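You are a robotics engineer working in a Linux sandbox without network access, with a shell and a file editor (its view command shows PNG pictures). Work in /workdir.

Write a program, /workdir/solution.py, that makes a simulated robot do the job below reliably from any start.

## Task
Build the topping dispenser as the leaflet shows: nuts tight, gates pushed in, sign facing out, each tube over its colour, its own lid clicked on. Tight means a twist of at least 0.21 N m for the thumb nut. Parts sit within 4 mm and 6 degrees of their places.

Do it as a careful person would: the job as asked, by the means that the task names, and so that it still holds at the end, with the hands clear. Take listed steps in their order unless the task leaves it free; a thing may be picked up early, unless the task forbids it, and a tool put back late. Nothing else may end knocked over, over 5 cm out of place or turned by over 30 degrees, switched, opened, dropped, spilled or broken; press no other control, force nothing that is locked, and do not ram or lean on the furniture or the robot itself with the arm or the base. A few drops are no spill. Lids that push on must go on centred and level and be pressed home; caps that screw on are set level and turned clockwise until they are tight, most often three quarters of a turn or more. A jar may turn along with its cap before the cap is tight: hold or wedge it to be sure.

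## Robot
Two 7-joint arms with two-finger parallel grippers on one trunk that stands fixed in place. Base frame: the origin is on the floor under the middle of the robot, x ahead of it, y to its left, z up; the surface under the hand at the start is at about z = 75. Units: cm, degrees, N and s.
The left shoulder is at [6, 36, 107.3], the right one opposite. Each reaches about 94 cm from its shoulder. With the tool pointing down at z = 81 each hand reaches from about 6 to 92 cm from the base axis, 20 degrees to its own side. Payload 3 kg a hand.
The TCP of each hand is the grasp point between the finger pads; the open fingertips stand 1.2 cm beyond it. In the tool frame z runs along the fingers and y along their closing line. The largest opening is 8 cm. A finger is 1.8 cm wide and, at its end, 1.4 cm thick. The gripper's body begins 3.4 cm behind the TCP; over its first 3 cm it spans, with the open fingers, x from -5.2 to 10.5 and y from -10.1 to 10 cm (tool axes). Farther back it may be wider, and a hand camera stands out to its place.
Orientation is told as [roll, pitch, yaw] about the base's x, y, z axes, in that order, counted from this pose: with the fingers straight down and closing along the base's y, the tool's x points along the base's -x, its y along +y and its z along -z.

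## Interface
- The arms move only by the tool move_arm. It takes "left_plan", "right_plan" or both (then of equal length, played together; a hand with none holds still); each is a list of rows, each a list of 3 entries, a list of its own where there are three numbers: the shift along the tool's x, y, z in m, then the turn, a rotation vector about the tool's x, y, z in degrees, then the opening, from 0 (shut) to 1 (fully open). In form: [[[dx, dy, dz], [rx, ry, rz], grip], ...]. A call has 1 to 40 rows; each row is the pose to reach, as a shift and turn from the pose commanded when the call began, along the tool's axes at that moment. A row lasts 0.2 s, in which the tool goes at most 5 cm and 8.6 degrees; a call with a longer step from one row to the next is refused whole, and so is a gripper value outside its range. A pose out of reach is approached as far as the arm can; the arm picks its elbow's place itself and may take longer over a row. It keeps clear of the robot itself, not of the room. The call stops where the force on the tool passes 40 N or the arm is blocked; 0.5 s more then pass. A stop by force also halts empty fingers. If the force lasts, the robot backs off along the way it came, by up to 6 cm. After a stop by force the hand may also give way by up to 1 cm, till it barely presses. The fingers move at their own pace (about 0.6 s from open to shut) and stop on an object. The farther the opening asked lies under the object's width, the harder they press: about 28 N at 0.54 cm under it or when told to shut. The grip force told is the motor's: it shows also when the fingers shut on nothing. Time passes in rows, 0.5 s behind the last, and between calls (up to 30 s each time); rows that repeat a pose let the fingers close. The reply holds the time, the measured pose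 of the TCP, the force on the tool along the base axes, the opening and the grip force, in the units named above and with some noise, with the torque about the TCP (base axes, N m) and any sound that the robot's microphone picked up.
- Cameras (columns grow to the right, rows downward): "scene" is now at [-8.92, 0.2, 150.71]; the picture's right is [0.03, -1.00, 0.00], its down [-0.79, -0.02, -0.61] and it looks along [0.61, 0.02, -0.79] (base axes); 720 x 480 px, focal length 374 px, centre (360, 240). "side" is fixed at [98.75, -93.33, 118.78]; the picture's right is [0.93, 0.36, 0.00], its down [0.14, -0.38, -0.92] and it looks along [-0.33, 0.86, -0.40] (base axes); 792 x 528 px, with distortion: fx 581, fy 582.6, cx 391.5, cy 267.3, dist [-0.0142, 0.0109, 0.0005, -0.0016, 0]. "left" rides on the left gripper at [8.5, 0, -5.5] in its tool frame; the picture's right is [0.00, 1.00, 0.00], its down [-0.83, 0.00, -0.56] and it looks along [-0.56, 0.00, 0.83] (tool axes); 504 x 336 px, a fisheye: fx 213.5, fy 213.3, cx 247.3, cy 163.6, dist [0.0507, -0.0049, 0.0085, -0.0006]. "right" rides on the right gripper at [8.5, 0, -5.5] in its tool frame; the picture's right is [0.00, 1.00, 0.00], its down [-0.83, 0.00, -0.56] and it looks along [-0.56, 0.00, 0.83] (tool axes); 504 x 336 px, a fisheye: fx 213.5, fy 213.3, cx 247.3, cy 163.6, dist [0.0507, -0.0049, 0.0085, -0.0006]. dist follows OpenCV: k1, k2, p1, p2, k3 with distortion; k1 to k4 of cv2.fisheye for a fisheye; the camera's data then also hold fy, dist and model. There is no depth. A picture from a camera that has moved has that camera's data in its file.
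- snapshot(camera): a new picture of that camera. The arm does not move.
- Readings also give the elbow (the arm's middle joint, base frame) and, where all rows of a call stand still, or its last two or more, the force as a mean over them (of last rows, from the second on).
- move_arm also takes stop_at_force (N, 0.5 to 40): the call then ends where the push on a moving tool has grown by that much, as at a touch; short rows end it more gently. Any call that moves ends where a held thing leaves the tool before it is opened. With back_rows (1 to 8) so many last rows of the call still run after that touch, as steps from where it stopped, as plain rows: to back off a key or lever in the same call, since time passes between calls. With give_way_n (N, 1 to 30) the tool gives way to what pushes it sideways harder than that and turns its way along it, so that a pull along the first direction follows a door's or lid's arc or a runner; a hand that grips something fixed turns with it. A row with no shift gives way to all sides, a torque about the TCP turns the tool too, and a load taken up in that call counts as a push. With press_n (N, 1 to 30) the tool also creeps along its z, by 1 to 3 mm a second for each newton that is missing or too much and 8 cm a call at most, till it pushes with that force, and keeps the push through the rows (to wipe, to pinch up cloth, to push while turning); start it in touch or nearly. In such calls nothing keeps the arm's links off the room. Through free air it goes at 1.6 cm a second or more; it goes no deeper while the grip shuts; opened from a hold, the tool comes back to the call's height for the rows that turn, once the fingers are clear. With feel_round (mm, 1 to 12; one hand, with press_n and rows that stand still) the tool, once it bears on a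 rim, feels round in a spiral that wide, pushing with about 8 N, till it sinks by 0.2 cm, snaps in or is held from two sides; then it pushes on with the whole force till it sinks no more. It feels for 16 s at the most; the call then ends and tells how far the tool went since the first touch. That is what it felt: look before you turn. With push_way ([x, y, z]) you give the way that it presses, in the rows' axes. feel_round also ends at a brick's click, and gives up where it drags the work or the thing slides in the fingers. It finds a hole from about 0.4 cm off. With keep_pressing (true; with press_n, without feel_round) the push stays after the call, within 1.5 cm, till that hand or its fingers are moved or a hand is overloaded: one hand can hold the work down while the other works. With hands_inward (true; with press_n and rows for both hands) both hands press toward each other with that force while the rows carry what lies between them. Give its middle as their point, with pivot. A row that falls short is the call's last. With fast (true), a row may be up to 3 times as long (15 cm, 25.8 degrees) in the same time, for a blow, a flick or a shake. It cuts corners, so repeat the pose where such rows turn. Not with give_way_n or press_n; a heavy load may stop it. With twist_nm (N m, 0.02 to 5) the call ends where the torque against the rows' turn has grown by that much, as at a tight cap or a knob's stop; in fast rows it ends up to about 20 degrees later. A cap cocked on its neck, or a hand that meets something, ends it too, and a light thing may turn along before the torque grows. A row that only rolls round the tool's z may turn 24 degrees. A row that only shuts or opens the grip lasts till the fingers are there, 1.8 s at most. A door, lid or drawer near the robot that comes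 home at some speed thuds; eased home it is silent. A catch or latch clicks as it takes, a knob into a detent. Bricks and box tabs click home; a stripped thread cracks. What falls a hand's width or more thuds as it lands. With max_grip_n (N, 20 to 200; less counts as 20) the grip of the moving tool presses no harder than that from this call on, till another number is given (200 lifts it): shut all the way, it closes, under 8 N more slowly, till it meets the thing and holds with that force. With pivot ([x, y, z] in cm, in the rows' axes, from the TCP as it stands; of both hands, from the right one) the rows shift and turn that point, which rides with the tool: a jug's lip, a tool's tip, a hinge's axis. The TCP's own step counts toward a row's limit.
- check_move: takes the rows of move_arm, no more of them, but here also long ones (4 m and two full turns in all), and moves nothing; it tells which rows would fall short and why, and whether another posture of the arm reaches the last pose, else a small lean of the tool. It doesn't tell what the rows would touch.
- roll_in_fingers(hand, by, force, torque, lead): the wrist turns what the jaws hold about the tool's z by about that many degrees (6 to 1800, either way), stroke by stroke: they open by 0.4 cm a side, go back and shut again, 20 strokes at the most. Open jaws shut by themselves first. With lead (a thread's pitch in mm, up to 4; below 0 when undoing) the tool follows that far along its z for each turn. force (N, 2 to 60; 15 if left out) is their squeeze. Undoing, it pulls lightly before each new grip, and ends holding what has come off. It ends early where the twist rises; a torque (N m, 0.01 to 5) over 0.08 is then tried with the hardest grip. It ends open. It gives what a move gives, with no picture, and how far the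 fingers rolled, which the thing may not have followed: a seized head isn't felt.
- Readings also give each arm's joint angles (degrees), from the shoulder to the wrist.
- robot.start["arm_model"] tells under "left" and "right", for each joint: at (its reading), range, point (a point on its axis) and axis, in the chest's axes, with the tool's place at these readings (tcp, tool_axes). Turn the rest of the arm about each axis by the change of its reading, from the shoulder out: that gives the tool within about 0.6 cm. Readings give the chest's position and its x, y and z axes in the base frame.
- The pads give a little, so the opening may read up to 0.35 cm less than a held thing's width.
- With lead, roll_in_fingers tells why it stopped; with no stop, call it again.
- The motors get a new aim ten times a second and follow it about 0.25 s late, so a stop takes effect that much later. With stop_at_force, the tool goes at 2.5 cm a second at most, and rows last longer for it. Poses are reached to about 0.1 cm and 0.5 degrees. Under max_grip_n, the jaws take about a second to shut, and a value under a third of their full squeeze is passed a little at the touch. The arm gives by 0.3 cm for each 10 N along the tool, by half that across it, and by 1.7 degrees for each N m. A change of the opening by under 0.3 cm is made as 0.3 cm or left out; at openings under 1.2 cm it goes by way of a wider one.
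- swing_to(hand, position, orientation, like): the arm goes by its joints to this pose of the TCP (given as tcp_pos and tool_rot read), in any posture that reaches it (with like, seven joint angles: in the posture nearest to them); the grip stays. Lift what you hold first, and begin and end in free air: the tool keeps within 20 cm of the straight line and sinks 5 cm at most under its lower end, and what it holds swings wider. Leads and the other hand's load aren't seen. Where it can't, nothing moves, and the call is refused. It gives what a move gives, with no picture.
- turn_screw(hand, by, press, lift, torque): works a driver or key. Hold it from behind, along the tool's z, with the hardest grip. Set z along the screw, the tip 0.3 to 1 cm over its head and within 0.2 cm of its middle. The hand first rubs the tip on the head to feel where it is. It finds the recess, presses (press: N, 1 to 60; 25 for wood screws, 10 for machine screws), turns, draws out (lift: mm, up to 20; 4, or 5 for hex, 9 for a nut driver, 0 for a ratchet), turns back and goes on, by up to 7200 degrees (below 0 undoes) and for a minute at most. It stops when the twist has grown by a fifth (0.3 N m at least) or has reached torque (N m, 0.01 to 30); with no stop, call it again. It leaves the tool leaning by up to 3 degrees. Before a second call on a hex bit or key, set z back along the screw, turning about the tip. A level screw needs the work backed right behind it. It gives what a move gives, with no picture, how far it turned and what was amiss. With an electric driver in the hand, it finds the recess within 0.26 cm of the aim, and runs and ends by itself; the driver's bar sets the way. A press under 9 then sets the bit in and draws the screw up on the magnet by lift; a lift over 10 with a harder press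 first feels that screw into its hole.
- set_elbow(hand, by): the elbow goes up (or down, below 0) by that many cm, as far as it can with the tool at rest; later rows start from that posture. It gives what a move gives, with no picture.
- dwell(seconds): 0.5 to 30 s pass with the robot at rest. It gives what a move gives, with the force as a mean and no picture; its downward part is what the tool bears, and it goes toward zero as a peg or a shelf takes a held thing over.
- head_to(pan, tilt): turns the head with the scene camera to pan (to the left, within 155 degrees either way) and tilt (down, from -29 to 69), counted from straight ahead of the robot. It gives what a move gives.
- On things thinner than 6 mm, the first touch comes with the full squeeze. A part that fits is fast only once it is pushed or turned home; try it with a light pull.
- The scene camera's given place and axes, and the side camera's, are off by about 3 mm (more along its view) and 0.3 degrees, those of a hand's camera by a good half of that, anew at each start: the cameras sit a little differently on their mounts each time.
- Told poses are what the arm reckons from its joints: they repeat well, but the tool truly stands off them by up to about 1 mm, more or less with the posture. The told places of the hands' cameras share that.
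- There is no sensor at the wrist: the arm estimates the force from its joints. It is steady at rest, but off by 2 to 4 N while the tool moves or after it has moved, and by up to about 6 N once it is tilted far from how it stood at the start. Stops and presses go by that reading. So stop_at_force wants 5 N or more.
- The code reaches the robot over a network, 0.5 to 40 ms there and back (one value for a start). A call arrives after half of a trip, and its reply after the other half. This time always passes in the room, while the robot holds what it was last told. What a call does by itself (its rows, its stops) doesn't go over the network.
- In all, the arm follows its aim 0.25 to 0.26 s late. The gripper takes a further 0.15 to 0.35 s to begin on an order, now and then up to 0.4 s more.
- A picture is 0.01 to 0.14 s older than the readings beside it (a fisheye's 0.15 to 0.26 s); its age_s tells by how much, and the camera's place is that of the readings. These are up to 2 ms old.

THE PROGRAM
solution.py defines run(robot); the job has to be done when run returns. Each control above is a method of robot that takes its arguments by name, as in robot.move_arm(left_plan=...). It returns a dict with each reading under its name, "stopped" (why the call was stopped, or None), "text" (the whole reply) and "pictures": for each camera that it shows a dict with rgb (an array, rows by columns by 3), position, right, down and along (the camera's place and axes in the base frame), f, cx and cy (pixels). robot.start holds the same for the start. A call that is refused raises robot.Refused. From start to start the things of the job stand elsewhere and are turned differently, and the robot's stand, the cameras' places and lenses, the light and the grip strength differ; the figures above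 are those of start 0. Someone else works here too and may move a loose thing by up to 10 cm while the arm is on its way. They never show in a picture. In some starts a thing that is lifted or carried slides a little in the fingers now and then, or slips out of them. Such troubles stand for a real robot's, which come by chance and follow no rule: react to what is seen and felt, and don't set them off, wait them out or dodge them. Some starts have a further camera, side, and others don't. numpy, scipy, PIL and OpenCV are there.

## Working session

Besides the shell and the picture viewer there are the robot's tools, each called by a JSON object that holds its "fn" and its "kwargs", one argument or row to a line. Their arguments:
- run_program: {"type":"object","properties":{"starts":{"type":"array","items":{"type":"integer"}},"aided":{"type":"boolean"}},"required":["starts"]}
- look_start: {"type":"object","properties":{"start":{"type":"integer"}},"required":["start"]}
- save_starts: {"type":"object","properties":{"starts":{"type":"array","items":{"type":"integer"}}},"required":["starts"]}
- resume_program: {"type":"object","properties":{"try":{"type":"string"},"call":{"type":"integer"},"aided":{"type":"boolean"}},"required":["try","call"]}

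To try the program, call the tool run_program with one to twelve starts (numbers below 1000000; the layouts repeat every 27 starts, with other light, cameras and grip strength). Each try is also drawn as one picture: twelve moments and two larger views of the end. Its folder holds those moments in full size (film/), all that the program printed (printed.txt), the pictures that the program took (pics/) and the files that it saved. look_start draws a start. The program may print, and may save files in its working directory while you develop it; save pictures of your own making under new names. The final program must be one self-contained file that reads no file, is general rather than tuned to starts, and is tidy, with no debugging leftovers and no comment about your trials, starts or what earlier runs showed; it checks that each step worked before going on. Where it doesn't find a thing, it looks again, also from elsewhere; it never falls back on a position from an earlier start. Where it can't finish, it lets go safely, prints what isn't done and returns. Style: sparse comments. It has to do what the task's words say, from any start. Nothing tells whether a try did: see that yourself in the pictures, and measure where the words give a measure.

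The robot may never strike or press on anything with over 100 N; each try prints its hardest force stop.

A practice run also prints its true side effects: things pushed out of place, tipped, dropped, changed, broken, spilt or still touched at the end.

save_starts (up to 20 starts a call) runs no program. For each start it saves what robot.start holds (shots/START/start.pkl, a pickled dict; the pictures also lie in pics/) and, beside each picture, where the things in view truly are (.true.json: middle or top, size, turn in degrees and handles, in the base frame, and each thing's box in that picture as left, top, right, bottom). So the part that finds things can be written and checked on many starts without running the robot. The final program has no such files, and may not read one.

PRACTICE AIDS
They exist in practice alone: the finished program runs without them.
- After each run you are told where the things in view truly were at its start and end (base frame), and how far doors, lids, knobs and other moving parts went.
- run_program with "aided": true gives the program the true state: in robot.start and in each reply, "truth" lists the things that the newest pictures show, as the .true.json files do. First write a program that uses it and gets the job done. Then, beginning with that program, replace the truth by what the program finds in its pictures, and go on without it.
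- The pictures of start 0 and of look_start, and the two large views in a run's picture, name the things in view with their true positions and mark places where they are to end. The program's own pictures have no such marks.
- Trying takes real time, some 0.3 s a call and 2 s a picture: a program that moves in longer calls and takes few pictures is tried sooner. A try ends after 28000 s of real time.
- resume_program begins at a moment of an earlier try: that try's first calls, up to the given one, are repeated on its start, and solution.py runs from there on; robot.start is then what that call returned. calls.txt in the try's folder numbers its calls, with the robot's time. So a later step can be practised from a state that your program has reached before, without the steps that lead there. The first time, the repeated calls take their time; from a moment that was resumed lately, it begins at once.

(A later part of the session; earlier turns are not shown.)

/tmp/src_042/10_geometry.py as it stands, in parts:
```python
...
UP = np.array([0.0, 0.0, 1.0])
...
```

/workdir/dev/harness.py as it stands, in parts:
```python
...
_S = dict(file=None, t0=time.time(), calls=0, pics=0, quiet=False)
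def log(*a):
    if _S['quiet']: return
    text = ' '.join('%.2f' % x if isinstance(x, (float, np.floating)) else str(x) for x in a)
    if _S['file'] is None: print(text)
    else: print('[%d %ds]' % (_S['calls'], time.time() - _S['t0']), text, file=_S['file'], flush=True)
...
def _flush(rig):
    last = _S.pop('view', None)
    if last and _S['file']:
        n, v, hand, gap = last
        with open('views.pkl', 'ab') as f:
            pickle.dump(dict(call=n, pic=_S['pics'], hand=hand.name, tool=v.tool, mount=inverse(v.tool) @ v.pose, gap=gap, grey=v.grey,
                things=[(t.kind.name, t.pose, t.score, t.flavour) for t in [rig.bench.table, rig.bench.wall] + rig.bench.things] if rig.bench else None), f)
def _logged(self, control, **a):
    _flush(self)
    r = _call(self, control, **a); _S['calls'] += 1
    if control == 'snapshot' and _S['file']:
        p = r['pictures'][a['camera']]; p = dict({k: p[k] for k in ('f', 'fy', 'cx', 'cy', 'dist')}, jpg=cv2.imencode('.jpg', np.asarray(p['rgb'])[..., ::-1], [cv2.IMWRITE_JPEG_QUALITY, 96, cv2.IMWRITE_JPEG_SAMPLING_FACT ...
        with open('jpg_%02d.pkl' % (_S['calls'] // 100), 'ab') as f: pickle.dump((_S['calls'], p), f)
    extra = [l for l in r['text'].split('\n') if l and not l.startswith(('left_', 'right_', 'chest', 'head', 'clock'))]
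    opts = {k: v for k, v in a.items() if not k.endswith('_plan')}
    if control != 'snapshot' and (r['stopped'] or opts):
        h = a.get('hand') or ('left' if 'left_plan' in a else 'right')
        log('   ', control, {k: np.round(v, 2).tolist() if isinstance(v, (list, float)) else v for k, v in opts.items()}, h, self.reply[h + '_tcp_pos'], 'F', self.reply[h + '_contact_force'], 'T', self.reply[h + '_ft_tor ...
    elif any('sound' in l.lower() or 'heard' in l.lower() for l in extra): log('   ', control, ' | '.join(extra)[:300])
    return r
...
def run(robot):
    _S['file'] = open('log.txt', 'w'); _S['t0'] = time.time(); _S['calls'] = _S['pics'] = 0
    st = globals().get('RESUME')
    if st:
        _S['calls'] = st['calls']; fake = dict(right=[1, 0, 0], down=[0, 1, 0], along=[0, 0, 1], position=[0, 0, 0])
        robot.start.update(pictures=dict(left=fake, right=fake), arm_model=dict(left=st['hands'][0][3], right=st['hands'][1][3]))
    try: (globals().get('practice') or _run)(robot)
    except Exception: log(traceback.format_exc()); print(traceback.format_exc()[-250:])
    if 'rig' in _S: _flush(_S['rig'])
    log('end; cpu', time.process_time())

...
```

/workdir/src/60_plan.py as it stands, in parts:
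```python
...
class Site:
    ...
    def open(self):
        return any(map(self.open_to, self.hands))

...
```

```bash
cd /workdir && cat src/60_plan.py
```

```text
# ---------------------------------------------------------------- planning

PITCHES = [0] + [side * angle for angle in (10, 15, 20, 30, 38, 41, 45, 52, 60, 75, 90, 105, 120, 130, 150) for side in SIDES]
FIXTURES = (LEAFLET, EASEL_FOOT, RACK)
FURNITURE = (*FIXTURES, HOLDER, SIGN)
IN_CLIPS = shift(0, CLIP_Y, BASE_TOP)
SIGN_SPAN, SIGN_LEAN, SIGN_SPLAY = 14.15, 26.5, 6
BRACES = ((PITCH, ROW_Y, 13.9, 0), (14.3, -4.6, BASE_TOP, 0.3), (POST_X, ROW_Y, 12.4, 1.5))  # x, y, z and a cost
BRACE_GAP = 1.5
MOST_INWARD = 60
POST_GRIP_Z, POST_WIDTH, POST_LIFT = 8.9, 1.8, 0.4


@dataclass
class Seat:
    """Where a part belongs on its parent, how deep it goes in along which of its axes, and how much of that is stiff."""
    parent: Thing
    offset: np.ndarray
    depth: float
    stiff: float = 0.0
    axis: tuple = (0, 0, -1)
    gripping: bool = False
    hands: list = None

    def pose(self, short=0.0):
        return self.parent.pose @ self.offset @ shift(*-short * np.array(self.axis))

    def hover(self, hand, height=6):
        return raised(self.pose(self.depth + 1.5) @ inverse(hand.hold), height)

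    def has_hold_of(self, thing):
        short = (self.pose() - thing.pose)[:3, 3] @ self.way
        distance, angle = apart(self.pose(short), thing.pose)
        return self.gripping and -1 < short < self.depth and distance < 0.8 and angle < 15

    @property
    def way(self):
        return self.pose()[:3, :3] @ self.axis


@dataclass
class Grasp:
    """A way to bring a part to a goal: take is the tool in the part's frame, hold the part in the tool's."""
    cost: float
    hand: Hand
    grip: Grip
    take: np.ndarray
    hold: np.ndarray
    goal: np.ndarray


@dataclass
class Stroke:
    """A level move of the shut fingertips that pushes a part from behind, or drags it by pressing on its top."""
    cost: float
    hand: Hand
    tool: np.ndarray
    way: np.ndarray
    pressing: bool


@lru_cache(maxsize=8192)
def tool_on_part(grip, yaw, pitch):
    return turn(*grip.slant) @ pointing_down(grip.centre, yaw, pitch)


def tips_at(point, yaw, pitch):
    return pointing_down(point, yaw, pitch) @ shift(0.9 * np.sign(pitch), 0, -FINGERTIP)


class Site:
    """A pose in which a part is taken or put, with the best tool pose there for each way of holding it."""

    def __init__(self, rig, thing, pose, most_lean=60, ignored=(), foreseen=(), makeshift=False):
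        self.rig, self.part, self.most_lean = rig, Thing(thing.kind, pose), most_lean
        self.things = [rig.bench.wall, *rig.bench.others(thing, *rig.bench.riders(thing), *ignored), *foreseen]
        self.hands, self.run_up, self.exact = rig.hands, [np.zeros(3)], False
        self.grips = makeshift_grips(self.part) if makeshift else thing.kind.grips
        if pose is thing.pose and any(other.kind in SMALL and thing.bears(other) for other in self.things):
            self.grips = ()
        self.turns = pose @ np.array(thing.kind.symmetries[:1 if makeshift else None])
        self.stance = lru_cache(maxsize=None)(self.stance)

    def strain(self, hand, tool, spare=0.4):
        if lean_of(tool) > self.most_lean + 3 or hand not in self.hands:
            return np.inf
        joints, slack = hand.posture(tool)[:2]
        if joints[0] > MOST_INWARD or slack < spare or (slack := min(slack, hand.slack(raised(tool, 12)))) < spare:
            return np.inf
        failures = [angle for distance, angle in (apart(pose, tool) for pose in hand.failures) if distance < 3]
        if len(failures) > 2:
            return np.inf
        return ((lean_of(tool) / 20) ** 2 + 1.5 / (slack + 0.5) + abs(joints[6]) / 400
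                + max(-hand.side * tool[1, 3], 0) / 20 + sum(1 + 5 * ramp(angle, 90, 0) for angle in failures))

    def crowding(self, hand, tool, gap):
        own = hand.balls(tool, gap)
        if over_table(own) < 0.1 or (not hand.load and self.rig.rooms(own, [self.part])[0] < 0.1):
            return np.inf
        if self.rig.rooms(np.vstack([own[::9], own[-ARM_BALLS:]]), self.things).min() < 0.35:
            return np.inf
        own = np.vstack([own + (*offset, 0) for offset in self.run_up])
        rooms = self.rig.rooms(own, self.things)
        other = self.rig.other(hand)
        if rooms.min() < 0.35 or self.rig.arms_apart({hand: raised(tool, 20), other: other.rest}) < 2:
            return np.inf
        if not self.rig.free_above(own, [thing for thing in self.things if thing.centre[2] > tool[2, 3]], 0.2):
            return np.inf
        above = np.vstack([coarse(own) + (0, 0, height, 0) for height in range(0, 26, 3)])
        approach = self.rig.rooms(above, self.rig.bench.every(LEAFLET)).min()
        return np.inf if approach < -0.2 else (np.maximum(2 - rooms, 0) ** 2).sum() + (3 - approach) ** 2 / 2

    def stance(self, hand, grip, yaw, pitch):
        best = np.inf, None
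        if not grip.pitches[0] <= pitch <= grip.pitches[1] or (grip.rough and self.exact):
            return best
        tools = self.turns @ tool_on_part(grip, yaw, pitch)
        tools = tools[tools[:, 2, 2] < -np.cos(np.radians(self.most_lean + 3))]
        for strain, k in sorted((self.strain(hand, tool, 0.05 if grip.rough else 0.4), k) for k, tool in enumerate(tools)):
            if strain >= best[0]:
                break
            cost = strain + self.crowding(hand, tools[k], grip.width + grip.play)
            if cost < best[0]:
                best = cost, tools[k]
        return best

    def open_to(self, hand):
        return any(self.stance(hand, grip, yaw, pitch)[1] is not None
                   for pitch in PITCHES for grip in self.grips for yaw in grip.yaws)

    def open(self):
        return any(map(self.open_to, self.hands))

    def takers(self):
        return list(filter(self.open_to, self.hands))


def post_of(stand, side):
    return apply(stand, (side * POST_X, ROW_Y, POST_GRIP_Z))


def post_travel(start, goal):
    return sum(np.linalg.norm(post_of(goal, side) - post_of(start, side)) for side in SIDES)


def swivelled(pose, pivot, angle):
    return shift(*pivot) @ turn(z=angle) @ shift(*-pivot) @ pose


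def heel_of(stand, side):
    """The point about which the stand turns while its other end is lifted."""
    return apply(stand, (side * 16.8, 0, POST_GRIP_Z))


def towed(stand, side, goal):
    """The stand's poses as a post is drawn straight till that end is where it is in the goal."""
    way, poses = np.zeros(3), [stand]
    for _ in range(3):
        way += heel_of(goal, side) - heel_of(poses[-1], side)
        poses, count = [stand], int(np.linalg.norm(way)) + 1
        for _ in range(count):
            post = post_of(poses[-1], side)
            lever = post - heel_of(poses[-1], -side)
            spin = np.cross(lever, way / count)[2] / (lever @ lever)
            poses.append(shift(*way / count) @ swivelled(poses[-1], post, np.degrees(spin)))
    return poses


def swung(stand, side, goal):
    """The stand's poses as a post is led round the far end till the stand is turned like the goal."""
    angle = wrapped(yaw_of(goal) - yaw_of(stand))
    return [swivelled(stand, heel_of(stand, -side), part) for part in np.linspace(0, angle, int(abs(angle) / 2) + 2)]


@dataclass
class Draw:
    """One move of the stand by the post on one side."""
    course: callable
    side: int
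    start: np.ndarray
    goal: np.ndarray

    @cached_property
    def poses(self):
        return self.course(self.start, self.side, self.goal)


def passed_by(draws):
    return [pose for draw in draws for pose in draw.poses]


class Planner:
    """Chooses grasps, stopovers and the stand's place. It moves nothing."""

    def __init__(self, rig):
        self.rig, self.bench = rig, rig.bench
        self.dispenser, self.holder_home = Thing(BUILT, self.bench.the(STAND).pose), None

    def site(self, thing, pose=None, most_lean=60, **company):
        return Site(self.rig, thing, thing.pose if pose is None else pose, most_lean, **company)

    def imagined(self, things):
        """A planner for a bench with other things on it."""
        rig = copy.copy(self.rig)
        rig.bench = copy.copy(self.bench)
        rig.bench.things = things
        return Planner(rig)

    def finished(self, stand, outline=BUILT):
        return self.imagined([*self.bench.every(*FURNITURE), Thing(STAND, stand), Thing(outline, stand)])

    def shut_in(self, thing, outline):
        """Whether a loose part can be got at now, but not once the dispenser has grown to this outline."""
        later = self.finished(self.dispenser.pose, STAND if thing.kind is CUP else outline)
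        return not later.site(thing, None, 50).open() and self.site(thing, ignored=self.bench.loose).open()

    def target(self, thing, seat):
        site = self.site(thing, seat.pose(), 20)
        site.exact = True
        if seat.gripping:
            seat.hands = site.hands = seat.hands or self.pushers(thing, seat)
            site.run_up = np.outer(spread(-seat.depth - 1, 0, 2.1), seat.way)
        return site

    def pushers(self, thing, seat):
        """The hands that can push a part into its seat while the other one holds the stand."""
        grip, hands = thing.kind.grips[0], []
        for hand in self.rig.hands:
            tool = max((seat.pose() @ pointing_down(grip.centre, yaw) for yaw in grip.yaws), key=hand.slack)
            if any(True for _ in self.braces(self.rig.other(hand), seat, inverse(tool) @ seat.pose(), 1.3)):
                hands.append(hand)
        return hands or self.rig.hands

    def grasp(self, source, target):
        best = None
        for pitch, grip, hand in itertools.product(PITCHES, source.grips, self.rig.hands):
            least_lean = 0 if any(grip.slant) else abs(abs(pitch) - tilt_of(target.part.pose))
            for yaw in grip.yaws:
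                bound = (best.cost if best else 1000) - grip.cost
                if least_lean <= target.most_lean + 3 and (least_lean / 20) ** 2 < bound:
                    first, take = source.stance(hand, grip, yaw, pitch)
                    second, put = target.stance(hand, grip, yaw, pitch) if first < bound else (np.inf, None)
                    if first + second < bound:
                        best = Grasp(first + second + grip.cost, hand, grip, inverse(source.part.pose) @ take,
                                     inverse(put) @ target.part.pose, target.part.pose)
        return best

    def resting_places(self, thing, rest, near, reserved=(), teams=()):
        """Free poses on the table that a hand of each team reaches."""
        kind = self.bench.whole(thing)
        things = [self.bench.wall, *self.bench.others(thing, *self.bench.riders(thing)), *reserved]
        for point in self.bench.free_spots(thing, near, reserved, 3 if tilt_of(rest) < 1 else 6):
            if all(any(hand.slack(pointing_down(point + 4 * UP)) > 0.5 for hand in team) for team in teams):
                for yaw in range(0, max(kind.period, 1) if tilt_of(rest) < 1 else 360, 30):
                    pose = shift(*point) @ turn(z=yaw) @ rest
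                    skin = apply(pose, thinned(kind.shape.skin, 150))
                    if on_table(self.bench.table, skin, 4) and self.rig.rooms(balls(skin, 0.01), things).min() > 1.5:
                        yield pose

    def righting(self, thing, pose):
        """A move that leaves a tipped part less tipped where it lies."""
        site = self.site(thing, pose)
        return next(filter(None, (self.grasp(site, self.site(thing, goal)) for goal in thing.kind.less_tipped(pose))), None)

    def stopover(self, thing, target=None, reserved=(), makeshift=False):
        """A move to a place on the table from which the target is in reach, or where the part can be righted."""
        source, kind = self.site(thing, makeshift=makeshift), thing.kind
        teams = [site.takers() for site in (source, target) if site]
        near = [thing.centre, target.part.centre if target else (55, thing.centre[1], TABLE_Z)]
        if tilt_of(thing.pose) > 20:
            near += [(55, thing.centre[1] / 2, TABLE_Z)]
        foreseen = [] if target else [self.dispenser]
        tilt = tilt_of(thing.pose)
        rests = [turn(*tilt_axis(pose) * tilt_of(pose)) for pose in kind.less_tipped(thing.pose)]
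        rests += [way for way in kind.tipped if abs(tilt_of(way) - tilt) <= 20]
        for rest in [kind.resting(rest) for rest in rests if tilt - tilt_of(rest) < (75 if makeshift else 105)]:
            options = []
            for count, pose in zip(range(500), self.resting_places(thing, rest, near, reserved, teams)):
                site = self.site(thing, pose, foreseen=foreseen)
                first = second = self.grasp(source, site)
                if first and tilt_of(kind.settled(pose)) > 40:
                    second = self.righting(thing, kind.settled(pose))
                elif first and target and tilt_of(thing.pose) < 20:
                    second = self.grasp(site, target)
                if second:
                    options.append((first.cost + second.cost + 0.1 * len(options), first))
                if len(options) >= max(6 - count // 15, 1):
                    break
            if options:
                return min(options, key=lambda option: option[0])[1]
        return None if makeshift else self.stopover(thing, target, reserved, True)

    def vacancy(self, thing, reserved):
        """A place for a large part, and the fewest small ones that have to leave it."""
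        loose, source, options = self.bench.loose, self.site(thing), []
        bare = self.imagined(self.bench.others(*loose))
        for pose in bare.resting_places(thing, np.eye(4), [thing.centre], reserved, [source.takers()]):
            place = Thing(thing.kind, pose)
            options.append((place, [other for other in loose if place.distance(other.surface(40)).min() < 2]))
        for place, tenants in sorted(options, key=lambda option: len(option[1])):
            if self.grasp(source, self.site(thing, place.pose, ignored=tenants, foreseen=[self.dispenser])):
                return place, tenants
        raise Trouble(f"there is no place to put the {thing.kind.name} aside")

    def parking(self, hand):
        """A free place on the table for a hand's load as it is held."""
        thing = hand.load
        rests = [np.eye(4), *map(thing.kind.resting, thing.kind.tipped)]
        for rest in sorted(rests, key=lambda rest: lean_of(rest @ inverse(hand.hold))):
            for pose in itertools.islice(self.resting_places(thing, rest, [thing.centre], teams=[[hand]]), 400):
                for symmetry in thing.kind.symmetries:
                    site, tool = self.site(thing, pose @ symmetry), pose @ symmetry @ inverse(hand.hold)
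                    if site.strain(hand, tool) < np.inf and site.crowding(hand, raised(tool, 0.3), hand.gap + 1) < 5:
                        return pose @ symmetry
        raise Trouble(f"there is no place to put the {thing.kind.name} down")

    def crowders(self, thing):
        """The fewest neighbours that have to go before a thing can be taken, small ones if they will do."""
        for kinds, makeshift in itertools.product((SMALL, (*SMALL, TRAY, BRIDGE, HOLDER)), (False, True)):
            near = sorted((other for other in self.bench.every(*kinds) if other is not thing and not other.parent),
                          key=lambda other: thing.distance(other.surface(60)).min())
            if self.site(thing, ignored=near, makeshift=makeshift).open():
                for group in (group for count in range(4) for group in itertools.combinations(near[:5], count)):
                    if self.site(thing, ignored=group, makeshift=makeshift).open():
                        return group
        return ()

    def ways_out(self, thing):
        """Straight slides that bring a part to where it can be taken, the shortest first."""
        skin, things, ways = thing.surface(150) + 0.1 * UP, self.site(thing).things, []
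        least = np.minimum(self.rig.rooms(balls(skin, 0.01), things), 0) - 0.4
        edges = [yaw_of(other.pose) for other in things if other.kind not in SMALL and other.distance(skin).min() < 2]
        for yaw in [*range(0, 360, 20), *(edge + k * 90 for edge in edges for k in range(4))]:
            for way in np.outer(range(1, 31), turn(z=yaw)[:3, 0]):
                if (self.rig.rooms(balls(skin + way, 0.01), things) < least).any():
                    break
                if (round(np.linalg.norm(way)) % 4 == 0 and on_table(self.bench.table, skin + way, 4)
                        and self.site(thing, shift(*way) @ thing.pose, 45).open()):
                    ways.append(way)
                    break
        return sorted(ways, key=np.linalg.norm)

    def stroke(self, thing):
        """The best stroke that brings a part on toward a place where it can be taken, or None."""
        skin, strokes = thing.surface(), []
        top = skin[skin[:, 2] > skin[:, 2].max() - 0.1]

        def cost_at(hand, tool, way):
            site, tool = self.site(thing, shift(*way) @ thing.pose), shift(*way) @ tool
            strain = site.strain(hand, tool, 0.05)
            return strain + (strain < np.inf and site.crowding(hand, tool, 0))

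        @lru_cache(maxsize=None)
        def starts(*point):
            tools = itertools.product(self.rig.hands, [tips_at(point, yaw, pitch) for yaw in range(0, 360, 20)
                                                       for pitch in (0, -15, 15, -28, 28, -40, 40, -50, 50)])
            options = [(cost_at(hand, tool, np.zeros(3)), hand, tool) for hand, tool in tools]
            return sorted((option for option in options if option[0] < np.inf), key=lambda option: option[0])[:12]

        for count, whole in enumerate(self.ways_out(thing)):
            ahead, length = unit(whole), np.linalg.norm(whole)
            way, rear = ahead * min(length, 8), ((thing.centre - skin) @ ahead).max()
            points = [(np.r_[(thing.centre - (rear + 1.9) * ahead)[:2], skin[:, 2].min() + 0.5], 0)]
            points += [(top[cdist([thing.centre + step * ahead], top).argmin()] + 0.3 * UP, 3 + step) for step in (0, 1.6)]
            for point, extra in points:
                strokes += [Stroke(extra + length / 2 + cost + sum(cost_at(hand, tool, way * k / 3) for k in (1, 2, 3)) / 3,
                                   hand, tool, way, extra > 0) for cost, hand, tool in starts(*point)]
            strokes = [stroke for stroke in strokes if stroke.cost < np.inf]
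            if strokes and count >= 3:
                break
        return min(strokes, key=lambda stroke: stroke.cost, default=None)

    def braces(self, hand, seat, hold, least_room):
        """Poses in which a hand's fingertips bear on the dispenser, clear of the other hand as it fills a seat."""
        rig, stand = self.rig, self.bench.the(STAND).pose
        start, end = [seat.pose(short) @ inverse(hold) for short in (seat.depth + 1.5, -0.5)]
        push = [raised(start, 6), start, *between(start, end, 3.6, 5), raised(end, 4)]
        pusher = np.vstack([coarse(rig.other(hand).balls(tool, 5)) for tool in push])
        middle, things, options = apply(inverse(stand), end[:3, 3])[0], [self.bench.wall, *self.bench.things], []
        for (x, y, z, cost), side, yaw, pitch in itertools.product(BRACES, SIDES, range(0, 360, 30), range(-60, 61, 15)):
            tool = stand @ tips_at((side * x, y, z), yaw, pitch)
            if min(hand.slack(tool), hand.slack(raised(tool, 8))) > 1 and abs(side * x - middle) > 3:
                own = np.vstack([coarse(hand.balls(raised(tool, height), BRACE_GAP)) for height in (0, 3)])
                if (room := min(clearance(own, pusher), 4)) > least_room:
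                    lever = 3 * (abs(side * x - middle) > 16)
                    options.append((cost + lever + 6 / room + (pitch / 45) ** 2 + 1 / hand.slack(tool), tool))
        for _, tool in sorted(options, key=lambda option: option[0]):
            own = hand.balls(raised(tool, 0.4), BRACE_GAP)
            if min(over_table(own), *rig.rooms(own, things)) > 0.9 and rig.free_above(own, things, 0.6):
                yield tool

    def sign_team(self, stand, wider=0.0):
        """The tools in the sign's frame as the backs of two open fingers press on its ends, clear of the bridge."""
        ends = {hand: hand.side * np.sign(stand[1, 0]) for hand in self.rig.hands}
        return {hand: pointing_down((end * (SIGN_SPAN + wider), -1.25, 2.75), 90 - end * SIGN_SPLAY, -SIGN_LEAN)
                for hand, end in ends.items()}

    def stand_slack(self, stand):
        """The least reach that the arms have to spare in the steps, with the stand in this pose."""
        slack = min(hand.slack(raised(stand @ IN_CLIPS @ offset, height))
                    for hand, offset in self.sign_team(stand).items() for height in (0, 8))
        for x, z in itertools.product((-POST_X, 0, POST_X), (4, 30)):
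            if slack > 0:
                tool = pointing_down(apply(stand, (x, 0, z)))
                slack = min(slack, max(hand.slack(tool) for hand in self.rig.hands) - 2)
        return slack

    def in_reach(self, stand, room):
        """Whether the hands have reach and room to spare for building on a stand in this pose."""
        if self.stand_slack(stand) < room + 0.3:
            return False
        tools = {hand: stand @ IN_CLIPS @ offset for hand, offset in self.sign_team(stand).items()}
        own = np.vstack([hand.balls(tool, FULLY_OPEN) for hand, tool in tools.items()])
        things = [self.bench.wall, *self.bench.every(LEAFLET, RACK)]
        turning = np.vstack([circle(*post_of(stand, side) + 7 * UP, 10.8, 2)[:, :3] for side in SIDES])
        return (self.rig.rooms(np.vstack([own, balls(turning, 0.1)]), things).min() > room
                and self.rig.arms_apart(tools) > 1 + room)

    def post_grip(self, draw):
        """A hand and its path that lead a post through a draw, closing along the way."""
        posts = np.array([post_of(pose, draw.side) for pose in draw.poses])
        headings = [np.degrees(np.arctan2(y, x)) for x, y, _ in np.gradient(posts, axis=0)]
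        things = [self.bench.wall, *self.bench.every(*FURNITURE, TUBE)]
        for pitch, hand, yaw in itertools.product((0, -15, 15, -30, 30), self.rig.hands, (-90, 90)):
            path = [pointing_down(post, heading + yaw, pitch) for post, heading in zip(posts, headings)]
            checked = path[::3] + [path[-1], raised(path[0], 8), raised(path[-1], 8)]
            if (all(hand.slack(tool) > 0.8 for tool in checked)
                    and all(self.rig.rooms(hand.balls(tool, 4), things).min() > 0.8 for tool in checked)):
                return hand, path
        return None, None

    def in_the_way(self, poses, margin=1.5):
        things = self.bench.others(self.bench.the(STAND))
        skins = [thing.surface(int(12 * thing.kind.shape.radius)) for thing in things]
        points, base = np.vstack(skins), STAND.shape.solids[0]
        room = np.min([base.distance(apply(inverse(pose), points) * (1, 1, 0)) for pose in poses[::-3]], axis=0)
        owners = np.repeat(np.arange(len(things)), list(map(len, skins)))
        before = base.distance(apply(inverse(poses[0]), points) * (1, 1, 0))
        return list({things[k].parent or things[k]: k for k in owners[room < np.minimum(margin, before - 0.2)]})

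    def passable(self, poses, kinds=FURNITURE):
        return not any(thing.kind in kinds for thing in self.in_the_way(poses))

    def stand_ways(self, first, goals):
        """Ways that begin with the given draws and go on to a goal, with the parts in their way, the easiest first."""
        start = first[-1].poses[-1] if first else self.bench.the(STAND).pose
        queue = sorted((post_travel(start, goal), k, side, None) for k, goal in enumerate(goals) for side in SIDES)
        while queue:
            length, k, side, way = heapq.heappop(queue)
            if way:
                yield way
                continue
            tow = Draw(towed, side, start, goals[k])
            draws = [*first, tow, Draw(swung, -side, tow.poses[-1], goals[k])]
            if self.passable(passed_by(draws), FIXTURES):
                blocking = self.in_the_way(passed_by(draws))
                cost = length + sum(45 if thing.kind is HOLDER else 5 + 2 * thing.kind.shape.radius for thing in blocking)
                heapq.heappush(queue, (cost, k, side, (draws, blocking)))

    def openings(self, stand, goals):
        """Draws that may bring the stand out of a tight spot, beginning with none."""
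        def possible(course, start, ends):
            draws = [Draw(course, side, start, end) for end in ends for side in SIDES]
            return [draw for draw in draws if self.passable(draw.poses) and self.post_grip(draw)[0]]

        def swings(start):
            return possible(swung, start, [start @ turn(z=way * angle) for angle in (25, 50, 80) for way in SIDES])

        yield []
        tows = possible(towed, stand, [shift(*12 * turn(z=yaw)[:3, 0]) @ stand for yaw in range(90, 271, 45)])
        ways = [[draw] for draw in tows + swings(stand)] + [[tow, swing] for tow in tows for swing in swings(tow.poses[-1])]
        yield from sorted(ways, key=lambda way: 40 * len(way) + min(post_travel(way[-1].poses[-1], goal) for goal in goals))

    def suits_holder(self, stand, room):
        """Whether a dispenser in this pose lets the sign be taken and its holder be put back."""
        later, holder = self.finished(stand), self.bench.the(HOLDER)
        home = Thing(HOLDER, holder.pose if self.holder_home is None else self.holder_home)
        return (Thing(STAND, stand).distance(home.surface(100)).min() > 0.3 and later.site(holder, home.pose).open()
                and later.holder_move(room))

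    def stand_move(self):
        """Draws that bring the stand within reach, and the parts to clear away before."""
        stand = self.bench.the(STAND).pose
        poses = [shift(x, y, stand[2, 3]) @ turn(z=side * 90 + yaw) for x in np.arange(45, 77, 1.5)
                 for y in range(-24, 25, 2) for side in SIDES for yaw in range(-30, 31, 10)]
        for room in (1.5, 0.9):
            goals, unfit = [pose for pose in poses if self.in_reach(pose, room) and self.passable([stand, pose])], set()
            for first in self.openings(stand, goals) if goals else ():
                for draws, blocking in self.stand_ways(first, goals):
                    if id(draws[-1].goal) not in unfit and all(self.post_grip(draw)[0] for draw in draws):
                        if self.suits_holder(draws[-1].goal, min(room, 1.2)):
                            return draws, blocking
                        unfit.add(id(draws[-1].goal))
        raise Trouble("there is no place for the stand")

    def sign_in_reach(self, pose, room):
        """Whether both hands can take the sign in this pose and bring it over the clips."""
        stand, sign = self.bench.the(STAND).pose, self.bench.the(SIGN)
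        things = [self.bench.wall, *self.bench.others(sign, self.bench.the(HOLDER))]
        tools = {hand: pose @ offset for hand, offset in self.sign_team(stand, 1).items()}
        return (all(hand.slack(raised(tool, height)) > room for hand, tool in tools.items() for height in (0, 6))
                and all(self.rig.rooms(hand.balls(tool, FULLY_OPEN), things).min() > room for hand, tool in tools.items())
                and self.rig.arms_apart(tools) > 1.2 + room
                and all(self.rig.free_above(hand.balls(tool, FULLY_OPEN), things, 0.7 * room) for hand, tool in tools.items())
                and self.rig.route(self.sign_team(stand), raised(pose, 2), raised(stand @ IN_CLIPS, 3), sign) is not None)

    def holder_move(self, *rooms):
        """A move of the holder that brings the sign within reach of both hands, with as much room as can be."""
        holder, stand = self.bench.the(HOLDER), self.bench.the(STAND).pose
        source, sign = self.site(holder), inverse(holder.pose) @ self.bench.the(SIGN).pose
        skin = thinned(self.bench.whole(holder).shape.skin, 150)
        turns = [turn(z=90 * np.sign(stand[1, 0]) + yaw) for yaw in sorted(range(-40, 41, 8), key=abs)]
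        points = [point for point in self.bench.free_spots(holder, [holder.centre], (), 1.5)
                  if all(np.linalg.norm(point - hand.shoulder) < 95 for hand in self.rig.hands)]
        for room, point, rotation in itertools.product(rooms if source.open() else (), points, turns):
            pose = shift(*point) @ rotation
            if (self.sign_in_reach(pose @ sign, room) and self.rig.rooms(balls(apply(pose, skin), 0.01), source.things).min() > 1
                    and (grasp := self.grasp(source, self.site(holder, pose)))):
                return grasp
        return None
```

```bash
cd /workdir && cat src/90_run.py; cat build.py
```

```text
# ---------------------------------------------------------------- the leaflet's steps

ATTEMPTS = 10
SIGN_TRIES = sorted(np.linspace(-0.52, 0.52, 9), key=abs)
OUTLINES = {TRAY: HALF_BUILT, BRIDGE: HALF_BUILT, TUBE: BUILT}


class Builder(Worker):
    def __init__(self, robot):
        super().__init__(robot)
        self.fitted = {}

    def survey(self):
        tour = self.tour()
        for hand, views in tour.items():
            align_with_fingertips(views)
            hand.mount = inverse(views[0].tool) @ views[0].pose
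            hand.grey = np.median([view.grey for view in views], axis=0)
            for view in views:
                view.grey = hand.grey
        views = sum(tour.values(), [])
        bench = Bench(views)
        bench.things += bench.search(LARGE + SMALL, views, bench.things)
        self.bench = self.rig.bench = bench
        for kind in (Counter(LARGE + SMALL) - Counter(thing.kind for thing in bench.things)).elements():
            missing = Thing(kind, bench.table.pose)
            self.find_again(missing)
            bench.things.append(missing)
        holder = bench.the(HOLDER)
        bench.things.append(Thing(SIGN, holder.pose @ IN_HOLDER, parent=holder))
        for hand, own in tour.items():
            own += self.look_round(hand, bench.the(STAND).centre + (0, 10 * hand.side, 0))
        views = sum(tour.values(), [])
        for thing in bench.every(*LARGE, *SMALL):
            self.refit(thing, views)
        calibrate(list(tour.values()), bench.things)
        for hand, own in tour.items():
            log("mount", difference(np.eye(4), inverse(hand.mount) @ inverse(own[0].tool) @ own[0].pose), len(own))  #DEV
            hand.mount = inverse(own[0].tool) @ own[0].pose
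        tubes = sorted(bench.every(TUBE), key=lambda tube: pinkness(tube, views, bench.things))
        for tube, flavour in zip(tubes, ("green", "brown", "pink")):
            tube.flavour = flavour
        self.planner = Planner(self.rig)

    def draw_post(self, draw):
        """Slides the stand by a post, lifting that end a little so that it doesn't dig in. Tells whether it did."""
        rig, stand = self.rig, self.bench.the(STAND)
        for _ in range(3):
            draw = replace(draw, start=stand.pose)
            if np.linalg.norm(post_of(draw.poses[-1], draw.side) - post_of(stand.pose, draw.side)) < 0.7:
                return True
            hand, path = self.planner.post_grip(draw)
            if not hand or self.planner.in_the_way(draw.poses, 0.5):
                break
            rig.make_ready(hand)
            rig.travel(hand, raised(path[0], 9), FULLY_OPEN)
            if self.confirm(stand, hand):
                rig.set_jaws(hand, 4)
                if rig.move(hand, path[0], 0.5, stop_at_force=8) and apart(hand.pose, path[0])[0] > 0.5:
                    raise Trouble("the fingers met something beside the post")
                rig.set_jaws(hand, 0)
                log("  draw", draw.course.__name__, hand.name, P(stand.pose), P(draw.poses[-1]), hand.gap)  #DEV
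                if abs(hand.gap - POST_WIDTH) < 0.5:
                    rig.play({hand: [raised(tool, POST_LIFT) for tool in path[:1] * 2 + path] + path[-1:] * 2})
                    self.bench.relocate(stand, draw.poses[-1])
                rig.set_jaws(hand, 4)
                rig.move(hand, raised(hand.pose, 6), 1)
                self.measure_stand(hand)
                return post_travel(stand.pose, draw.poses[-1]) < 8
        return False

    def keep_within_reach(self, outline, reserved):
        for thing in self.bench.loose:
            if self.planner.shut_in(thing, outline):
                self.clear_away(thing, reserved)

    def place_stand(self):
        """Brings the stand to where both hands will reach its front, clearing its way first."""
        stand, planner = self.bench.the(STAND), self.planner
        for _ in range(5):
            if planner.in_reach(stand.pose, 0.5) and planner.suits_holder(stand.pose, 0.7):
                break
            draws, blocking = planner.stand_move()
            planner.dispenser.pose = draws[-1].goal
            log(" stand", P(stand.pose), [(d.course.__name__, d.side, P(d.poses[-1])) for d in draws], [thing.kind.name for thing in blocking])  #DEV
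            reserved = [Thing(STAND, pose) for pose in passed_by(draws)[::-3]]
            for thing in sorted(blocking, key=lambda each: each.kind not in LARGE):
                if thing in planner.in_the_way(passed_by(draws)):
                    self.clear_away(thing, reserved)
            self.keep_within_reach(HALF_BUILT, reserved)
            for draw in draws:
                if not self.draw_post(draw):
                    break
        else:
            raise Trouble("the stand doesn't come within reach")
        planner.dispenser.pose = stand.pose

    def read_sign(self, sign, holder):
        """Measures where the sign stands and which way it faces."""
        views = self.look_round(self.nearer_hand(sign.centre), sign.centre)
        if not self.refit(holder, views):
            self.find_again(holder)
        blockers = self.bench.blockers(sign)
        labels = [colourfulness(holder.pose @ turn(z=yaw) @ IN_HOLDER, views, blockers) for yaw in (0, 180)]
        log("  labels", labels)  #DEV
        if labels[1] > labels[0]:
            self.bench.relocate(holder, holder.pose @ turn(z=180))
            if self.planner.holder_home is not None:
                self.planner.holder_home = self.planner.holder_home @ turn(z=180)
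        self.refit(sign, views)

    def clamp_sign(self, sign, stand):
        """Takes the sign between both hands, as one hand round it would not fit under the bridge."""
        rig, wide = self.rig, self.planner.sign_team(stand.pose, 1)
        for hand in rig.hands:
            rig.park(hand)
        for hand in rig.hands:
            rig.travel(hand, raised(sign.pose @ wide[hand], 4), FULLY_OPEN)
        if not self.refit(sign, [rig.look(hand) for hand in rig.hands], FIXED, FAINT):
            raise Trouble("the sign isn't where it was")
        if rig.carry(wide, between(raised(sign.pose, 4), sign.pose, 0.4, 5), stop_at_force=8):
            raise Trouble("the fingers met something beside the sign")
        slack = self.squeeze(wide, sign)
        for wider in (0.5, 0.2, 0, -0.1, -0.2):
            team = self.planner.sign_team(stand.pose, wider)
            rig.carry(team, [sign.pose] * 3)
            log("  squeeze", wider, self.squeeze(team, sign) - slack, [hand.gap for hand in team])  #DEV
            if wider <= 0 and self.squeeze(team, sign) - slack > 6:
                return team
        rig.carry(wide, [sign.pose] * 2)
        raise Trouble("the sign isn't between the fingers")

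    def squeeze(self, team, sign):
        return np.mean([np.sign(offset[0, 3]) * hand.reading("contact_force") @ sign.pose[:3, 0]
                        for hand, offset in team.items()])

    def lead_sign(self, team, sign, seat, ends, **options):
        """Moves the sign till its two ends stand off their places as given. Tells how far it stops above that."""
        _, askew, aslant = np.degrees((ends[1] - ends[-1]) / SIGN_LENGTH)
        goal = sign.pose = seat.pose() @ shift(*(ends[1] + ends[-1]) / 2) @ turn(y=-aslant, z=askew)
        changes = {hand: difference(hand.pose, goal @ offset) for hand, offset in team.items()}
        self.rig.play({hand: [nudged(hand.pose, change * k / 8) for k in range(1, 9)] for hand, change in changes.items()},
                      **options)
        return max(hand.pose[2, 3] - (goal @ offset)[2, 3] for hand, offset in team.items())

    def walk_in(self, team, sign, seat, first):
        """Lets the sign into its slot end by end, trying each at several places across the mouth."""
        ends = {side: np.array([-0.3 * first, 0, seat.depth + 0.4]) for side in (first, -first)}
        lead = partial(self.lead_sign, team, sign, seat, ends)
        for end in ends.values():
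            for across in SIGN_TRIES:
                end[1] = across
                lead()
                end[2] = seat.depth - 0.6
                short = lead(stop_at_force=7)
                log("  sign", first, across, short, self.squeeze(team, sign), [hand.reading("contact_force") for hand in team])  #DEV
                if short < 0.3:
                    break
                end[2] = seat.depth + 0.4
                lead()
            else:
                return False
            ends[1][0] = ends[-1][0] = 0.07 * first
        ends[1][::2] = ends[-1][::2] = 0, 0.12
        return lead(stop_at_force=9) < 0.5

    def lower_sign(self, team, sign, seat):
        """Carries the sign to a slot and lets it in. Tells whether it is seen there."""
        rig = self.rig
        path = rig.route(team, raised(sign.pose, 2), seat.pose(3), sign)
        if path is None:
            return False
        rig.carry(team, between(sign.pose, raised(sign.pose, 2), 0.4, 5) + path)
        sign.parent = None
        for first in (1, -1, 1):
            held = sign.pose = seat.pose(seat.depth + 0.7)
            rig.carry(team, [held] * 4)
            views = [rig.look(hand) for hand in team]
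            self.refit(seat.parent, views, least=SURE)
            self.refit(sign, views, CLAMPED, SEEN, own_axes=True)
            if (self.walk_in({hand: inverse(sign.pose) @ held @ team[hand] for hand in team}, sign, seat, first)
                    and self.sticking_out(sign, seat, [rig.look(hand) for hand in team]) < 0.7):
                sign.parent = seat.parent
                return True
        return False

    def fit_sign(self):
        rig, planner = self.rig, self.planner
        sign, holder, stand = map(self.bench.the, (SIGN, HOLDER, STAND))
        self.measure_stand(*rig.hands)
        self.read_sign(sign, holder)
        if not planner.sign_in_reach(sign.pose, 0.4):
            self.relay(holder, lambda: planner.holder_move(1.5, 0.9, 0.4))
            self.read_sign(sign, holder)
        team = self.clamp_sign(sign, stand)
        for seat in (Seat(stand, IN_CLIPS, 1.2), Seat(holder, IN_HOLDER, 1.0)):
            if self.lower_sign(team, sign, seat):
                break
        wide = planner.sign_team(stand.pose, 1)
        for _ in range(2):
            rig.carry(wide, [sign.pose] * 2)
        rig.carry(wide, between(sign.pose, sign.pose @ shift(0, -0.5, 5), 0.7, 5))
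        sign.pose = seat.pose()
        if sign.parent is not stand or not any(self.in_place(sign, hand) for hand in team):
            raise Trouble("the sign isn't in its clips")

    def return_holder(self):
        if self.planner.holder_home is not None:
            grasp = self.fetch(self.bench.the(HOLDER), partial(self.planner.site, pose=self.planner.holder_home))
            self.put_down(grasp.hand, grasp.goal)

    def fit(self, kind, place, parent, offset, depth, finish=None, **options):
        parent = self.bench.the(STAND) if parent is STAND else self.fitted[parent]
        seat, thing = Seat(parent, shift(*offset), depth, **options), self.fitted.get((kind, place))
        if thing and not self.in_place(thing, self.nearer_hand(thing.centre), seat.stiff):
            del self.fitted[kind, place]
            thing.parent = None
            self.find_again(thing)
        if (kind, place) not in self.fitted:
            if kind in OUTLINES:
                self.keep_within_reach(OUTLINES[kind], [])
            spare = [each for each in self.bench.every(kind) if not each.parent and each.flavour in (None, FLAVOURS[place + 1])]
            strays = list(filter(self.bench.the(STAND).bears, self.bench.loose))
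            for stray in strays:
                if stray not in spare:
                    self.clear_away(stray, [])
            self.rig.heard = ""
            self.fitted[kind, place] = self.install([each for each in spare if each in strays] or spare, seat)
        if finish:
            finish(self.fitted[kind, place])

    def steps(self):
        def step(kind, *arguments, **options):
            return kind.name, partial(self.fit, kind, *arguments, **options)

        yield "finding the parts", self.survey
        yield "stand", self.place_stand
        yield step(TRAY, 0, STAND, (0, ROW_Y, BASE_TOP), 0.4)
        for k in COLUMNS:
            yield step(CUP, k, (TRAY, 0), (k * PITCH, 0, TRAY_FLOOR), 0.5)
        yield step(BRIDGE, 0, STAND, (0, ROW_Y, POST_TOP), 2.3)
        for k in SIDES:
            yield step(NUT, k, (BRIDGE, 0), (k * POST_X, 0, 1.2), 1.12, self.tighten, stiff=1.1)
        for k in COLUMNS:
            yield step(VALVE, k, (BRIDGE, 0), (k * PITCH, 0, -1), 2.2)
        for k in COLUMNS:
            yield step(GATE, k, (VALVE, k), (0, -0.65, 2.76), 5.03, axis=(0, 1, 0), gripping=True)
        for k in COLUMNS:
            yield step(TUBE, k, (VALVE, k), (0, 0, 4.04), 1.46)
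        for k, lid in zip(COLUMNS, LIDS):
            yield step(lid, 0, (TUBE, k), (0, 0, 8.4), 0.8, self.click, stiff=0.15)
        yield "sign", self.fit_sign
        yield "putting the sign's holder back", self.return_holder

    def persist(self, step):
        self.blanks.clear()
        for hand in self.rig.hands:
            hand.failures.clear()
        for attempt in range(ATTEMPTS):
            try:
                if attempt and self.planner:
                    self.recover()
                return step()
            except Exception:
                log("TROUBLE", sys.exc_info()[1] if sys.exc_info()[0] is Trouble else traceback.format_exc())  #DEV
                if attempt == ATTEMPTS - 1:
                    raise

    def withdraw(self):
        for hand, action in itertools.product(self.rig.hands, (self.set_aside, self.lower_load, self.rig.park)):
            with contextlib.suppress(Trouble):
                action(hand)

    def build(self):
        steps = list(self.steps())
        for number, (name, step) in enumerate(steps):
            if skip(self, name): continue  #DEV
            try:
                self.persist(step)
            except Exception as trouble:
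                print(f"Stopped, because {trouble}. Not done: {', '.join(name for name, _ in steps[number:])}.")
                break
        if self.bench:
            self.withdraw()


def run(robot):
    Builder(robot).build()
"""python build.py [final] [extra.py]: concatenates src/*.py; lines ending in #DEV are kept only in practice builds."""
import sys,glob,re
final='final' in sys.argv
text=''.join(open(f).read() for f in sorted(glob.glob('/workdir/src/[0-9]*.py')))
if final: text=''.join(l for l in text.splitlines(True) if not l.rstrip().endswith('#DEV'))
else:
    text='import os\nos.environ.update(OPENBLAS_NUM_THREADS="1", OMP_NUM_THREADS="1")\n'+text
    text+=open('/workdir/dev/harness.py').read()
    for f in sys.argv[1:]: text+='RESUME = pickle.loads(%r)\n'%open(f,'rb').read() if f.endswith('.pkl') else 'LAST = %s\n'%f if f.isdigit() else open(f).read()
compile(text,'solution.py','exec'); open('/workdir/solution.py','w').write(text); print(len(text.splitlines()),'lines')
```

```bash
cd /workdir && python - <<'E'
p='dev/harness.py'; s=open(p).read()
s=s.replace("""def _logged(self, control, **a):
    _flush(self)
""","""class _TimeUp(BaseException): pass
def _logged(self, control, **a):
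    _flush(self)
    if _S['file'] and time.time() - _S['t0'] > globals().get('WALL', 6200): raise _TimeUp()
""")
s=s.replace("""    except Exception: log(traceback.format_exc()); print(traceback.format_exc()[-250:])
""","""    except _TimeUp: log('TIME UP'); print('practice time cap reached')
    except Exception: log(traceback.format_exc()); print(traceback.format_exc()[-250:])
""")
open(p,'w').write(s)
E
echo "WALL = 1500" >> dev/x_nudge.py; python build.py dev/x_nudge.py; for d in runs/042_*; do echo $d $(tail -1 $d/log.txt); done
```

```text
3104 lines
runs/042_start134 [800 5631s] TROUBLE there is no way to take the sign holder
runs/042_start135 [976 4179s] end; cpu 401.27
runs/042_start136 [999 4038s] end; cpu 377.46
runs/042_start137 [1893 8301s] end; cpu 2549.24
runs/042_start138 [873 3691s] end; cpu 324.48
runs/042_start139 [1300 5261s] end; cpu 859.97
runs/042_start140 [1022 4062s] end; cpu 349.43
runs/042_start141 [975 3890s] end; cpu 355.37
runs/042_start142 [1194 4548s] end; cpu 459.62
runs/042_start143 [856 3620s] end; cpu 301.55
runs/042_start144 [1193 5160s] end; cpu 918.22
runs/042_start145 [991 3995s] end; cpu 412.57
```

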